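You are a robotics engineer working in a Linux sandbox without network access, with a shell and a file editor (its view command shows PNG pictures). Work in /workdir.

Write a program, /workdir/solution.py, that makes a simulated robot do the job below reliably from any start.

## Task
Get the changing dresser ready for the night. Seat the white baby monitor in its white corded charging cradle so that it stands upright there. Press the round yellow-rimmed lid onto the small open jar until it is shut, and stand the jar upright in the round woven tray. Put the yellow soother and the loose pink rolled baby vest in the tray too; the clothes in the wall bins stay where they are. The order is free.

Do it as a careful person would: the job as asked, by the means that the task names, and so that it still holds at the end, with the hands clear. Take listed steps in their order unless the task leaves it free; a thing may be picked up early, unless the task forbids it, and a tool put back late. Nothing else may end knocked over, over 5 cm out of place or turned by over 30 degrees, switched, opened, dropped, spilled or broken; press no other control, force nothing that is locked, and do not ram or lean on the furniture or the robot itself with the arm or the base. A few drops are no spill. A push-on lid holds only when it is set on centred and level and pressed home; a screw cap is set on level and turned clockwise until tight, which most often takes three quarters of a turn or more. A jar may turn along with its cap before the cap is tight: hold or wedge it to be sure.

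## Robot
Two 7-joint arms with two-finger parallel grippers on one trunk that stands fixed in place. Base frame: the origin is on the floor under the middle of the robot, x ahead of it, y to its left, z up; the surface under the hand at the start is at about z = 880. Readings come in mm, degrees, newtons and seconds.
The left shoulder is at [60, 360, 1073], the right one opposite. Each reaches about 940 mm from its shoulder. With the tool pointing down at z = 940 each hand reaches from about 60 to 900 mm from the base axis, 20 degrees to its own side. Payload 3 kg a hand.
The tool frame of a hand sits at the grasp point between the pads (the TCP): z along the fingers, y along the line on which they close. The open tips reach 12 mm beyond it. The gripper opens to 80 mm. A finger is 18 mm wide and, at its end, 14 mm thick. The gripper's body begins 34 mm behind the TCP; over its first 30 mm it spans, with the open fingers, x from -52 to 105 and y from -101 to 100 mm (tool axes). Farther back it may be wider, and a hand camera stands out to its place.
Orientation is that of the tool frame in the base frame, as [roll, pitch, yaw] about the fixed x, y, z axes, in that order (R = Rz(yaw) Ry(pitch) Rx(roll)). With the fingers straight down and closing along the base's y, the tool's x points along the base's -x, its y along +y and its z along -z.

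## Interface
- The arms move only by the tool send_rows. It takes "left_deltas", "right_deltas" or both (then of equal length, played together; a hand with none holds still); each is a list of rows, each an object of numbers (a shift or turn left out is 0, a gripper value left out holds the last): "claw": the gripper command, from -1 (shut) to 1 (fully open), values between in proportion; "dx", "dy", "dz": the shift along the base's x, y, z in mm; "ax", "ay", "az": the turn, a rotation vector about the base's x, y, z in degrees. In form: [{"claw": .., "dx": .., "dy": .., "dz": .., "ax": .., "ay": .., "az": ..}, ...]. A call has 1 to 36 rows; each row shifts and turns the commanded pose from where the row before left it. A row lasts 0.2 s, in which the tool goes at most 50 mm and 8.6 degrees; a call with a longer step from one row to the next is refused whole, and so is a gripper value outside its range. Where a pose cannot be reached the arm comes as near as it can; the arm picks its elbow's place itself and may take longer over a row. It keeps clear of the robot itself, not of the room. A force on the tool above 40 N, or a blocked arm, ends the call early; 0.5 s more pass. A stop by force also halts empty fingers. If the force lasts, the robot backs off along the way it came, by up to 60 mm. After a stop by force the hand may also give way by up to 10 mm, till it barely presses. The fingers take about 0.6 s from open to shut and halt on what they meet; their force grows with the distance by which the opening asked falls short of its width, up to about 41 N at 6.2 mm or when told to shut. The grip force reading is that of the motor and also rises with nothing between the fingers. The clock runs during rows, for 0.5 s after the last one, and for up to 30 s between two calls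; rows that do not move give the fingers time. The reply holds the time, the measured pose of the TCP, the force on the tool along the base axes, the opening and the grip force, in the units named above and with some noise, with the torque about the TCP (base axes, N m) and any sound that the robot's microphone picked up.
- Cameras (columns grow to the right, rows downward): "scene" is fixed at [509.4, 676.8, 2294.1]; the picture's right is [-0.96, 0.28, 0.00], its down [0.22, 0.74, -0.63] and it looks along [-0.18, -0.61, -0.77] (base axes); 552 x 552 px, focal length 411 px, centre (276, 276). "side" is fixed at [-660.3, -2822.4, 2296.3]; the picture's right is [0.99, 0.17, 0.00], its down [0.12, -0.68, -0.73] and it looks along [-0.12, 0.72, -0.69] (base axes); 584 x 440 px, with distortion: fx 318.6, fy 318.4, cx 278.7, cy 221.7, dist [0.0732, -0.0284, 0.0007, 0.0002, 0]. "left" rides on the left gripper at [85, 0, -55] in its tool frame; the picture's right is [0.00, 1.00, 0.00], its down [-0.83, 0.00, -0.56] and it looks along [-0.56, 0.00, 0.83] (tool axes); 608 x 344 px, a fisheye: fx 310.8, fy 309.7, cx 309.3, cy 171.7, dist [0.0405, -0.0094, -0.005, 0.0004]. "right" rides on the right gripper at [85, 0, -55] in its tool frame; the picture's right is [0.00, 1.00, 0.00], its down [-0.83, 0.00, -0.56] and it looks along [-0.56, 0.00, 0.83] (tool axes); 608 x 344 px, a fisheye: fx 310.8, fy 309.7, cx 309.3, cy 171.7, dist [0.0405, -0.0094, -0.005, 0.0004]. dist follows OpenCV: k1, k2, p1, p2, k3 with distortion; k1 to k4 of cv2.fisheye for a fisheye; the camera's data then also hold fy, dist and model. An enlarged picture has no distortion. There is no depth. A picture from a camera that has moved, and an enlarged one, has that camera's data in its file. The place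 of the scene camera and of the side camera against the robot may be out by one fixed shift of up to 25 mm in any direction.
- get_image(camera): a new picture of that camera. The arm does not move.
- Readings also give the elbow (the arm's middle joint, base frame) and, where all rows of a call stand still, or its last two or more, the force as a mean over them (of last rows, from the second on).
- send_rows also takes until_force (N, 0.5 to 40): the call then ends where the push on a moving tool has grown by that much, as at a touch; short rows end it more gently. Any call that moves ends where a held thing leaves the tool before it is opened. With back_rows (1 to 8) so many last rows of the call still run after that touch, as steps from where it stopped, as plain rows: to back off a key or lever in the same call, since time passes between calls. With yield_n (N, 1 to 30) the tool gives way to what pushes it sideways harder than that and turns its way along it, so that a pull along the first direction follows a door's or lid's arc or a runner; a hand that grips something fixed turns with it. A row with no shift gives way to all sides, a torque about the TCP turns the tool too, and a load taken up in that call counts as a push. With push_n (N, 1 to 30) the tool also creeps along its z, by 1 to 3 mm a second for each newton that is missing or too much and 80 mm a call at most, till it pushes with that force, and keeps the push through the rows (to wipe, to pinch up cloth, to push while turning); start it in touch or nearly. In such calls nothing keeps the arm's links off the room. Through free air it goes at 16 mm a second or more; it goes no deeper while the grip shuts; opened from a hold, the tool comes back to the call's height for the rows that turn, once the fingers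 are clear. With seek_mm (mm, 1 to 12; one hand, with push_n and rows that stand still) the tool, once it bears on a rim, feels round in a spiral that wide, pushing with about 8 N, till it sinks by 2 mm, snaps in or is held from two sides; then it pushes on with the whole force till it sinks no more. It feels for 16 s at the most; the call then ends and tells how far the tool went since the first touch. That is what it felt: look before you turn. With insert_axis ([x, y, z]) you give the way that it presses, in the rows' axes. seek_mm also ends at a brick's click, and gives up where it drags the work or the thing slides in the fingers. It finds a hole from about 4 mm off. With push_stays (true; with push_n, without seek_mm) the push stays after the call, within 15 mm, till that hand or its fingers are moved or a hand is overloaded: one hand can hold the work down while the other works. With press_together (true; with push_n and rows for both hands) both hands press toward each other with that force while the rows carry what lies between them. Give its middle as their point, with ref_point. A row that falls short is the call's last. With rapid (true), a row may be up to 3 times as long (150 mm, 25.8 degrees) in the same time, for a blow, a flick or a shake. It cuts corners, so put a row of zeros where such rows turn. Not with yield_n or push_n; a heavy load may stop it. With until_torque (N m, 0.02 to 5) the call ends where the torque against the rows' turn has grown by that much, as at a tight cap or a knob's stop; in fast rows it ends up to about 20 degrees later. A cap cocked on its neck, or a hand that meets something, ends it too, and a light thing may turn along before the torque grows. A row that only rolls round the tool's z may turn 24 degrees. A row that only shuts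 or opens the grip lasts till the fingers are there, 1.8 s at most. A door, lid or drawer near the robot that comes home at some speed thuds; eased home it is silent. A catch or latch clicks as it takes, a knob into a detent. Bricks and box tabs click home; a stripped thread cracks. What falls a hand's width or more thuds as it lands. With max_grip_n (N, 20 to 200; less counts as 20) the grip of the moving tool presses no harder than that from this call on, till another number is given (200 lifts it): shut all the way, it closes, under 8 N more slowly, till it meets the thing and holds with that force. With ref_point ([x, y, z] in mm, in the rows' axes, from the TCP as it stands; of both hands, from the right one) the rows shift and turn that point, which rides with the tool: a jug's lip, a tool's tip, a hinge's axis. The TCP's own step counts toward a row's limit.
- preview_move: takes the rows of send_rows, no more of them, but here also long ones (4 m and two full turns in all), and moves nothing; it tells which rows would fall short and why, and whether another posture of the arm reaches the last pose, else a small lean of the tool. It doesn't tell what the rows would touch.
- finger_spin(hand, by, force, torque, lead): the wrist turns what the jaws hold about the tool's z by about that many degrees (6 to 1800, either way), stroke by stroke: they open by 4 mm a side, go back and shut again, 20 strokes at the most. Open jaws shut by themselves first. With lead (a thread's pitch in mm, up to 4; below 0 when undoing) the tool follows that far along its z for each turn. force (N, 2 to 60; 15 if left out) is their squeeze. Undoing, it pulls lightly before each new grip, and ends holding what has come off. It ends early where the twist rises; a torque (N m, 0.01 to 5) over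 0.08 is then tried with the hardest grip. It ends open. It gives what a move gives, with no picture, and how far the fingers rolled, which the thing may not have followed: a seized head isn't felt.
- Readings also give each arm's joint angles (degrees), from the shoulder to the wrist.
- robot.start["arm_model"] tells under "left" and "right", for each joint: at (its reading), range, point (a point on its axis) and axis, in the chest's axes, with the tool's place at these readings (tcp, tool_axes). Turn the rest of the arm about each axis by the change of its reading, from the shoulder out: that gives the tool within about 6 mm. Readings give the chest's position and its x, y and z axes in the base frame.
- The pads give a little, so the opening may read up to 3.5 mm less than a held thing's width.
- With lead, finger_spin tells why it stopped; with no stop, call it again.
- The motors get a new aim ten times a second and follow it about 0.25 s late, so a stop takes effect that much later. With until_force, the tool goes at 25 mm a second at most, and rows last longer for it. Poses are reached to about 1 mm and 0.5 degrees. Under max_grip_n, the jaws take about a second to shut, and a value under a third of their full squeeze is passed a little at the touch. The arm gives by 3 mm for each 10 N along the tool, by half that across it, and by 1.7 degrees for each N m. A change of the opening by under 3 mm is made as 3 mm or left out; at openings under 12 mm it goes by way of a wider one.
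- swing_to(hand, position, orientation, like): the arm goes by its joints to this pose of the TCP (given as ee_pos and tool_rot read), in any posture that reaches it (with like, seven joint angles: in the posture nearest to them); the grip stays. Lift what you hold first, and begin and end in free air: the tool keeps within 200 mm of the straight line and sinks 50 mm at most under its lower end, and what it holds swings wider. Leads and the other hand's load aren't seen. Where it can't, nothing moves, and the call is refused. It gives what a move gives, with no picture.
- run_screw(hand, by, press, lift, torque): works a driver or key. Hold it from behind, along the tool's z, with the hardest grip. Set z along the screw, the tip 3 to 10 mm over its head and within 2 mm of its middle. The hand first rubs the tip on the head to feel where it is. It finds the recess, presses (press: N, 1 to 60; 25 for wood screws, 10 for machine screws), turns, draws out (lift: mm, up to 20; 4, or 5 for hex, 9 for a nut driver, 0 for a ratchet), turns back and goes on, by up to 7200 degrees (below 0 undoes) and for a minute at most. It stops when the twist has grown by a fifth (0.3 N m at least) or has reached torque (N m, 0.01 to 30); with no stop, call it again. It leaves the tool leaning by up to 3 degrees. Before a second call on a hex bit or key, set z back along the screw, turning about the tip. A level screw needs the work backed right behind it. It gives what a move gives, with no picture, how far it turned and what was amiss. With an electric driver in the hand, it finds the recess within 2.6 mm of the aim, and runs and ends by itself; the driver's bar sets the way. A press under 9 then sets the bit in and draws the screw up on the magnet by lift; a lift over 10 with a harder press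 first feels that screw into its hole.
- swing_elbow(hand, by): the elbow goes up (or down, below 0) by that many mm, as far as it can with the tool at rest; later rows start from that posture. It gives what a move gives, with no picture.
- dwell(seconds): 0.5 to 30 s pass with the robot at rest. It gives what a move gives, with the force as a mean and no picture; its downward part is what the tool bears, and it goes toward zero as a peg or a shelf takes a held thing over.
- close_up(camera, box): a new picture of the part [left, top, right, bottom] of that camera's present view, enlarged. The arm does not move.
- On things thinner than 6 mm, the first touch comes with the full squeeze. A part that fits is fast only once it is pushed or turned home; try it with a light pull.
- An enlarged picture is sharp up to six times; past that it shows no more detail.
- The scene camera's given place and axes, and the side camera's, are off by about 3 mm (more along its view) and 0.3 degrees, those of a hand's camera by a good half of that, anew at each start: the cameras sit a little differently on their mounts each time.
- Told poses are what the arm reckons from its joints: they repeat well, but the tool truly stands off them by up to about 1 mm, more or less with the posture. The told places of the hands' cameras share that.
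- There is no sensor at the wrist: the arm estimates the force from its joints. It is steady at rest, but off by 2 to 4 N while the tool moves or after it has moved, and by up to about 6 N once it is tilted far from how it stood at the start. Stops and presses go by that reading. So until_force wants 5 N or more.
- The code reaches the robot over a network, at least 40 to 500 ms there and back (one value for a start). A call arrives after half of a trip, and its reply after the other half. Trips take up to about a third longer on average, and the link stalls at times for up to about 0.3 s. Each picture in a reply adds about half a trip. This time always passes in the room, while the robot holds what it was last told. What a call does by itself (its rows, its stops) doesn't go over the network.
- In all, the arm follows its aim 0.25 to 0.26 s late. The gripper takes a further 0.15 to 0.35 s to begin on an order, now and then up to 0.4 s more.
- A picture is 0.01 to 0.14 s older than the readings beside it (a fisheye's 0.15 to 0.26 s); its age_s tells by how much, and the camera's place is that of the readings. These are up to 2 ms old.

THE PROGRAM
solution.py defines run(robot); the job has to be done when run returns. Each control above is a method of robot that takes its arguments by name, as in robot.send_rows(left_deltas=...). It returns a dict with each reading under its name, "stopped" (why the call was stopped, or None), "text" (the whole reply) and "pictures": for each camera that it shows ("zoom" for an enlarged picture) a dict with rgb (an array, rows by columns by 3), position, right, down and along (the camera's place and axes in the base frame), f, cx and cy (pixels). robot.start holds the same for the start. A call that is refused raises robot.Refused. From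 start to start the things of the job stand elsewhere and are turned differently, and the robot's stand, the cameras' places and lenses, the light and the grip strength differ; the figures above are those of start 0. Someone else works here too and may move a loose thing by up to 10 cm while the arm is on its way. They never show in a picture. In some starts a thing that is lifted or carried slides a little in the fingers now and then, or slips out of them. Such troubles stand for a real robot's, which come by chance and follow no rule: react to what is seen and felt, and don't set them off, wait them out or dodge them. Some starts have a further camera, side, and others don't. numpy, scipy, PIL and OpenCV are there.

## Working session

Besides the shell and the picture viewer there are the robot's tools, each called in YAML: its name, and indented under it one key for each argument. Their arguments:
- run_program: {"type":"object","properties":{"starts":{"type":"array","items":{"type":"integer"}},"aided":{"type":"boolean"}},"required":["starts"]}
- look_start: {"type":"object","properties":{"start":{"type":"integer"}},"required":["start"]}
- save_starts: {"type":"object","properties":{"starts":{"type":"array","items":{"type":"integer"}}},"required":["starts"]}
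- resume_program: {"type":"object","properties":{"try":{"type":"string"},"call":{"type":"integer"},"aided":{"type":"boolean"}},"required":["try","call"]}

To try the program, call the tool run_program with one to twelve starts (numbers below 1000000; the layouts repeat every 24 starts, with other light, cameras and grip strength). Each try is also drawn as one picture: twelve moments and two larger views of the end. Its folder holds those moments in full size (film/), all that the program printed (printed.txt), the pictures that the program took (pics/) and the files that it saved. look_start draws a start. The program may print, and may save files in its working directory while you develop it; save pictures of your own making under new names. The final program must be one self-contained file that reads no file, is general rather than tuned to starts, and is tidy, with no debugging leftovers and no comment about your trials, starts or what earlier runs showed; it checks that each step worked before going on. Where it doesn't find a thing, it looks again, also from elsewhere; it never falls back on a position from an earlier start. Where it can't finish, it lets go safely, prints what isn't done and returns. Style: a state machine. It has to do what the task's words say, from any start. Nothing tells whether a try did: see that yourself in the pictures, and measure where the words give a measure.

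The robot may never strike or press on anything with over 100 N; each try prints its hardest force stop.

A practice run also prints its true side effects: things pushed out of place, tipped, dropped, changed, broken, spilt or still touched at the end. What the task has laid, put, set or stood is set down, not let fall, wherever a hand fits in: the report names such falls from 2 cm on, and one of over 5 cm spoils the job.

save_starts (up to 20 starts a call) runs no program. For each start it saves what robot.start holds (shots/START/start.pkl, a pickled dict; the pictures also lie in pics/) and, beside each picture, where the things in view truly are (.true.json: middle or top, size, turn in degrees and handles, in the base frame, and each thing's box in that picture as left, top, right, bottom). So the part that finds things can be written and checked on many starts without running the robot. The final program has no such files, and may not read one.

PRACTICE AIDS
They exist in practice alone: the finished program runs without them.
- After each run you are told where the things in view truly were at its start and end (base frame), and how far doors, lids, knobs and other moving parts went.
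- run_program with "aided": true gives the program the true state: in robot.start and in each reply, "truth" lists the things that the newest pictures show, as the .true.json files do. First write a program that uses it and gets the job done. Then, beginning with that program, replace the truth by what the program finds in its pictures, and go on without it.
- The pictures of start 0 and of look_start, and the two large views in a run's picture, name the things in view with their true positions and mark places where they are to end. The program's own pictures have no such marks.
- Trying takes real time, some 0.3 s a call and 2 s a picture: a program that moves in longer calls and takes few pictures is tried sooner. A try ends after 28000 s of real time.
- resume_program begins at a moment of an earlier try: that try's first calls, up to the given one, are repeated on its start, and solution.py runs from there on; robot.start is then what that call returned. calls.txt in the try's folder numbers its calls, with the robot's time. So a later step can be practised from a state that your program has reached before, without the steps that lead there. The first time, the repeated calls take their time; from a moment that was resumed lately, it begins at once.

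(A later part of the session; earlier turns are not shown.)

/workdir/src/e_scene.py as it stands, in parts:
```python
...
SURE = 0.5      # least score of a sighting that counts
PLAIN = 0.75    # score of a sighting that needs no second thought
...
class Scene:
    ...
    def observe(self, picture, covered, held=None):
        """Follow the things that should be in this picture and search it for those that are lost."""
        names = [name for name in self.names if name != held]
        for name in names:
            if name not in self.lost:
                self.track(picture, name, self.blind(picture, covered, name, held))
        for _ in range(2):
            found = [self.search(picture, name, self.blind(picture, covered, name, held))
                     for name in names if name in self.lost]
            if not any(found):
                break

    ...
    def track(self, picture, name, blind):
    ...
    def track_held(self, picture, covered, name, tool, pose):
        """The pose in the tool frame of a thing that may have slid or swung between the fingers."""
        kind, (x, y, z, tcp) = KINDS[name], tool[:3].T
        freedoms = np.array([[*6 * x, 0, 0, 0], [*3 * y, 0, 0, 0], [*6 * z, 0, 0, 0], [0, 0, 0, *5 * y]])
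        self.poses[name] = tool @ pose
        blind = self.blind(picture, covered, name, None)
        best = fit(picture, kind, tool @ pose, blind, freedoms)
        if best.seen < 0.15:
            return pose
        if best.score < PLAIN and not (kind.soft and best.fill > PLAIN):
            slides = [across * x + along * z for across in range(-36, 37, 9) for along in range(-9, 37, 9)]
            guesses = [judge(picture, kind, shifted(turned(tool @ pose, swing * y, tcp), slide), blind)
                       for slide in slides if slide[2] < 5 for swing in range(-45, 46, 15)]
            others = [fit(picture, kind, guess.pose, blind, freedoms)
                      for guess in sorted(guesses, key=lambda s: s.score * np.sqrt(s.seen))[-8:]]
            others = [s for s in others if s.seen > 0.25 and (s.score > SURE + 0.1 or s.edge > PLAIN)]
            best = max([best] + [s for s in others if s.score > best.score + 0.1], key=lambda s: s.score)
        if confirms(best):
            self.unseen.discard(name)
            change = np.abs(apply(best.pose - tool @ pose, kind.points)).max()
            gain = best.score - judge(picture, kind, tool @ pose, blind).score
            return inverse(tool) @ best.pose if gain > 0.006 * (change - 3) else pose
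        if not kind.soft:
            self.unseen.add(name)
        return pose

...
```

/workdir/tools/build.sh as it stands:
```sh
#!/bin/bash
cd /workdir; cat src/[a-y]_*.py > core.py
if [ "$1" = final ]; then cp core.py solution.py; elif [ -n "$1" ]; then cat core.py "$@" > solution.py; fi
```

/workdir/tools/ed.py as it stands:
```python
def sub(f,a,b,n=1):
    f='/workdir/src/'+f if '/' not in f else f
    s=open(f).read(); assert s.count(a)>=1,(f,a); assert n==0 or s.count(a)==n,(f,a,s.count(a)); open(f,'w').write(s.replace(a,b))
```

View /workdir/view/a.jpg

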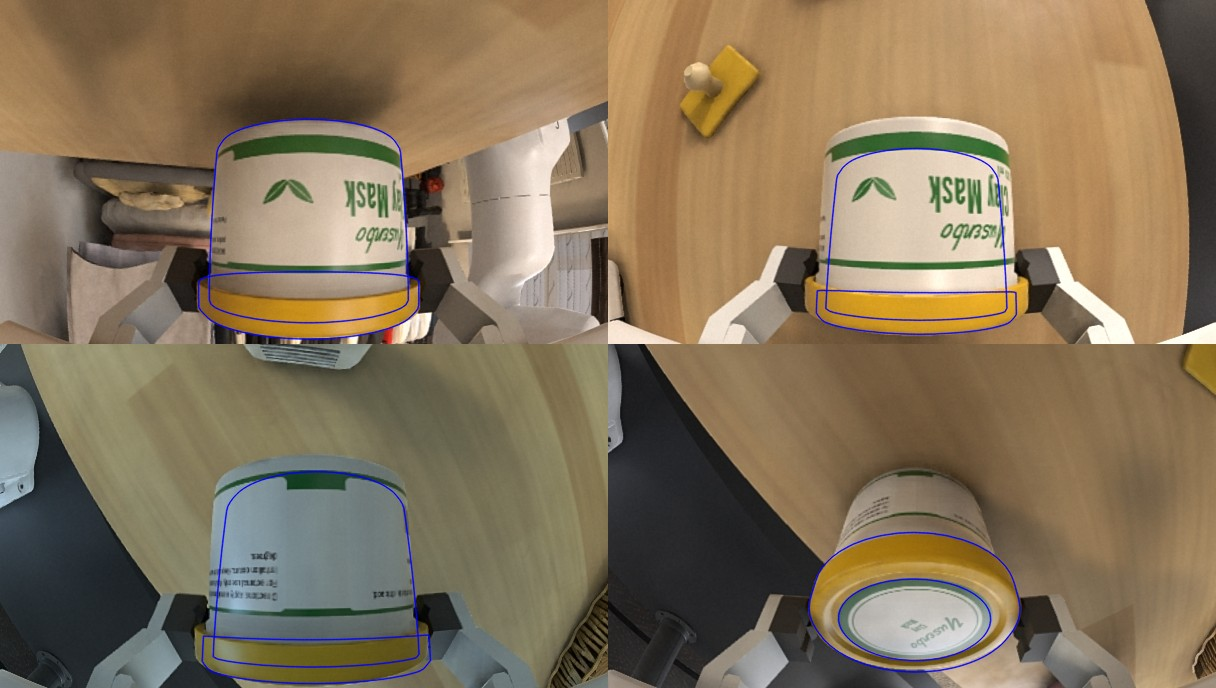

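```bash
cd /workdir/tools && python3 - <<'E'
from ed import sub
sub('e_scene.py','''            others = [s for s in others if s.seen > 0.25 and (s.score > SURE + 0.1 or s.edge > PLAIN)]
            best = max([best] + [s for s in others if s.score > best.score + 0.1], key=lambda s: s.score)
''','''            others = [s for s in others if s.seen > 0.25 and (s.score > SURE + 0.1 or s.edge > PLAIN)
                      and s.score > best.score + 0.1 and s.edge > best.edge + 0.05]
            best = max([best] + others, key=lambda s: s.score)
''')
E
./build.sh;  W="shut jar" OMP_NUM_THREADS=1 timeout 200 python3 th2.py 14 | tail -10;  OMP_NUM_THREADS=1 timeout 370 python3 ev.py -v
```

```text
[[ 1.6  1.6]
 [ 3.   3. ]
 [ 8.7  4.9]
 [13.6  8.2]]
    ('014.78', 143) [13.6  1.8]
    ('014.90', 172) [8.8 4.3]
    ('014.90', 169) [8.7 8.2]
    ('014.90', 164) [8.7 8.1]
    ('014.90', 174) [8.6 3.6]
    ('014.90', 166) [8.5 7.8]
cradle   pos 256 pct1/5/50 [0.77 0.82 0.89] <SURE 1 near165 min 0.34 bias [-0.1  -0.38] sd [1.7  0.98] far [0.6  0.09] [1.86 1.22] | neg 0 [0. 0. 0.] >SURE 0
   low 20.222:25(0.34 v0.4 d182 e30) 20.246:13(0.76 v0.5 d207 e17) 20.222:22(0.77 v0.6 d189 e29) 14.102:13(0.77 v0.5 d207 e17) 14.78:12(0.77 v0.5 d207 e17)
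   neg
tray     pos 528 pct1/5/50 [0.54 0.61 0.78] <SURE 1 near106 min 0.47 bias [-2.42  0.08] sd [0.83 1.01] far [ 1.28 -0.06] [3.18 1.49] | neg 562 [0.4  0.5  0.63] >SURE 4
   low 20.219:131(0.47 v0.8 d209 e29) 20.222:395(0.52 v0.7 d572 e36) 20.204:173(0.52 v0.6 d721 e32) 20.222:457(0.53 v0.8 d573 e36) 20.222:426(0.53 v0.8 d573 e36)
   neg 14.90:206(0.63 v0.4 d318 o21) 20.246:85(0.55 v0.7 d252 o20) 20.246:85(0.54 v0.7 d252 o20) 14.102:80(0.51 v0.7 d254 o24)
jar      pos 271 pct1/5/50 [0.73 0.79 0.92] <SURE 0 near142 min 0.63 bias [-0.08 -0.04] sd [0.49 0.48] far [-1.22 -0.24] [1.6  1.41] | neg 332 [0.51 0.7  0.82] >SURE 20
   low 14.81:36(0.63 v0.5 d199 e38) 20.219:0(0.70 v0.4 d504 e43) 20.219:16(0.73 v0.3 d261 e20) 20.204:0(0.73 v1.0 d301 e77) 20.246:0(0.75 v0.4 d487 e34)
   neg 14.90:116(0.82 v0.4 d228 o34) 14.90:116(0.75 v0.3 d228 o99) 20.90:41(0.71 v0.3 d228 o99) 20.57:55(0.71 v0.5 d78 o27)
lid      pos 166 pct1/5/50 [0.74 0.83 0.91] <SURE 0 near83 min 0.75 bias [-0.63  0.1 ] sd [0.66 0.47] far [-0.37 -0.76] [0.89 0.87] | neg 245 [0.04 0.07 0.14] >SURE 0
   low 14.81:0(0.72 v0.4 d517 e43) 20.81:0(0.72 v0.4 d517 e43) 20.90:21(0.75 v0.3 d212 e32) 20.90:23(0.78 v0.3 d261 e25) 20.252:0(0.80 v1.0 d551 e44)
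   neg 20.260:75(0.14 v0.6 d257 o66) 20.57:53(0.12 v1.0 d131 o13) 20.57:55(0.07 v0.9 d108 o23) 14.104:134(0.06 v1.0 d159 o18)
shut jar pos 307 pct1/5/50 [0.61 0.67 0.84] <SURE 2 near118 min 0.41 bias [-0.56 -0.13] sd [0.59 0.49] far [-0.6  -0.64] [1.6  1.59] | neg 506 [0.06 0.28 0.75] >SURE 4
   low 14.90:157(0.41 v0.7 d98 e4) 14.78:68(0.48 v0.6 d104 e4) 20.204:173(0.59 v0.8 d650 e36) 20.252:178(0.61 v0.8 d655 e35) 14.104:197(0.62 v0.8 d708 e32)
   neg 20.260:140(0.75 v0.1 d104 o102) 14.104:171(0.74 v0.2 d107 o92) 20.219:143(0.70 v0.2 d102 o96) 14.84:128(0.59 v0.3 d109 o96)
monitor  pos 457 pct1/5/50 [0.49 0.55 0.82] <SURE 8 near151 min 0.70 bias [ 0.26 -0.36] sd [0.95 0.59] far [-0.86 -0.25] [1.62 1.45] | neg 722 [0.18 0.47 0.69] >SURE 7
   low 20.57:85(0.44 v0.3 d552 e36) 14.81:5(0.48 v0.8 d508 e44) 14.100:158(0.48 v0.3 d555 e36) 14.78:246(0.48 v0.3 d554 e36) 14.78:32(0.49 v0.3 d553 e36)
   neg 14.81:42(0.69 v0.3 d193 o25) 20.217:30(0.66 v0.4 d262 o58) 20.32:18(0.65 v0.7 d145 o21) 20.32:16(0.59 v0.9 d176 o22)
soother  pos 670 pct1/5/50 [0.17 0.54 0.87] <SURE 29 near262 min 0.17 bias [-0.33 -0.35] sd [1.1  0.86] far [-0.68 -0.67] [1.7  1.45] | neg 1081 [0.16 0.29 0.62] >SURE 2
   low 14.90:166(0.05 v0.4 d298 e37) 20.252:32(0.10 v0.4 d364 e29) 20.81:37(0.15 v0.9 d312 e27) 20.204:30(0.15 v0.6 d364 e30) 20.81:39(0.16 v0.9 d331 e25)
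   neg 14.74:206(0.62 v0.3 d216 o33) 14.100:50(0.52 v0.1 d199 o26) 20.57:24(0.36 v0.3 d122 o11) 14.103:165(0.36 v0.5 d236 o23)
vest     pos 527 pct1/5/50 [0.73 0.78 0.9 ] <SURE 0 near197 min 0.73 bias [-1.2  -0.05] sd [2.24 0.98] far [-2.3  -1.26] [2.67 1.49] | neg 727 [0.16 0.32 0.5 ] >SURE 1
   low 14.74:64(0.59 v1.0 d584 e41) 20.239:177(0.63 v0.3 d695 e33) 20.32:0(0.69 v0.5 d547 e37) 14.80:0(0.70 v0.7 d560 e38) 14.74:5(0.72 v1.0 d583 e41)
   neg 14.74:125(0.50 v0.9 d95 o55) 20.222:272(0.49 v0.2 d546 o30) 20.81:88(0.47 v0.9 d97 o35) 20.219:134(0.41 v0.4 d648 o45)
```

```bash
cd /workdir/tools && OMP_NUM_THREADS=1 timeout 570 python3 es.py 20.90 20.219 20.239 20.260 20.246 20.204 20.217 20.252 14.100 14.101 14.102 14.103
```

```text
time 0.6594542264938354 1.1349592208862305
cradle ok 0 miss 0 BAD 0
tray ok 55 miss 8 20.90:129(s0.74 d206) 20.219:125(s0.68 d214) 20.219:131(s0.45 d209) 20.239:68(s0.84 d231) 20.217:93(s0.76 d209) BAD 0
jar ok 27 miss 0 BAD 2 20.246:11(s0.65 v0.9 d180 o270 y-78 ) 14.102:11(s0.62 v0.9 d172 o272 y-78 )
lid ok 39 miss 0 BAD 0
shut jar ok 59 miss 7 20.204:173(s0.36 d650) 20.217:104(s0.81 d105) 20.252:112(s0.85 d109) 14.100:134(s0.90 d108) 14.101:126(s0.67 d104) BAD 0
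monitor ok 48 miss 1 14.101:198(s0.65 d149) BAD 1 20.252:127(s0.54 v0.5 d280 o23 y72 )
soother ok 113 miss 3 20.219:67(s0.83 d162) 20.219:74(s0.76 d146) 14.100:21(s0.33 d224) BAD 0
vest ok 99 miss 2 14.101:44(s0.88 d102) 14.103:76(s0.87 d101) BAD 4 20.239:0(s0.52 v0.8 d641 o6 y-50 ) 14.100:16(s0.77 v1.0 d255 o7 y22 ) 14.101:236(s0.51 v0.5 d474 o11 y-84 ) 14.103:126(s0.62 v0.6 d198 o11 y36 )
```

```bash
cd /workdir/tools && python3 - <<'E'
from ed import sub
sub('e_scene.py','''            if name not in self.lost:
                self.track(''','''            if name not in self.lost or name == "cradle" and name in self.poses:
                self.track(''')
E
./build.sh tools/dev.py && cat fk.sh && timeout 560 ./fk.sh 2>&1 | tail -30 | cut -c1-200
```

```text
#!/bin/bash
cd /workdir/tools; export OMP_NUM_THREADS=1
timeout 560 python3 fake.py 0 2 4 6 8 10 12 14 16 18 20 22 > /tmp/f1.txt 2>&1 &
timeout 560 python3 fake.py 1 3 5 7 9 11 13 15 17 19 21 23 > /tmp/f2.txt 2>&1; wait
cat /tmp/f1.txt /tmp/f2.txt | grep -v "cost [0-6]\.[0-9] .*\]  [0-9]" | sed 's/[0-9.]*s \[.*//' | cut -c1-110 | tr '\n' '~' | sed 's/~  sim/ sim/g' | tr '~' '\n' | grep -v "^start [0-9]* sim"
start 0
  monitor  left   cost 2.5 w34 [677  53 976  65  22] -> [485  81 976 -93  22] STAGE 
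  monitor  left   cost 10.2 w66 [484  73 977  -3  45] -> [ 842  197 1005   -3   45]   sim 202s calls 100 pics 72 cpu 11
start 8
  jar      left   cost 1.8 w62 [310 336 910 -10 -15] -> [475  59 910 -10 -15] STAGE  sim 199s calls 96 pics 67 cpu 17
start 10
     SWING sim 203s calls 95 pics 70 cpu 11
start 16
     SWING
  jar      left   cost 1.8 w62 [703  75 910 -25  15] -> [409   7 910  -5  15] STAGE  sim 219s calls 101 pics 71 cpu 21
start 20
  jar      left   cost 1.7 w62 [313 310 910  -9 -15] -> [467 119 910  -9 -15] STAGE  sim 188s calls 90 pics 61 cpu 13
start 1
  monitor  left   cost 7.0 w66 [627 -64 977   7  45] -> [ 435  -32  977 -135   45] STAGE 
     SWING sim 222s calls 104 pics 75 cpu 18
start 11
  vest     right  cost 7.3 w48 [333 -72 904  -5  30] -> [ 693 -256  910   55   30]  
  jar      right  cost 3.1 w62 [644  39 910 211 -15] -> [363 -99 910  71 -15] STAGE 
  monitor  right  cost 2.7 w34 [513  19 976  61  22] -> [555 -31 976 -43  22] STAGE  sim 237s calls 112 pics 80 cpu 15
start 15
  vest     right  cost 7.3 w48 [ 328 -318  904  -83   15] -> [ 597 -364  910  -43   15]   sim 171s calls 82 pics 58 cpu 10
start 17
  jar      left   cost 1.8 w62 [862 315 910 -62  15] -> [513  31 910 -62  15] STAGE 
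  monitor  right  cost 4.3 w34 [695  14 976 -42 -22] -> [503 -70 976  85 -22] STAGE 
  monitor  left   cost 9.3 w66 [502 -78 977  -5  45] -> [ 880  197 1005   -5   45]   sim 255s calls 119 pics 85 cpu 18
```

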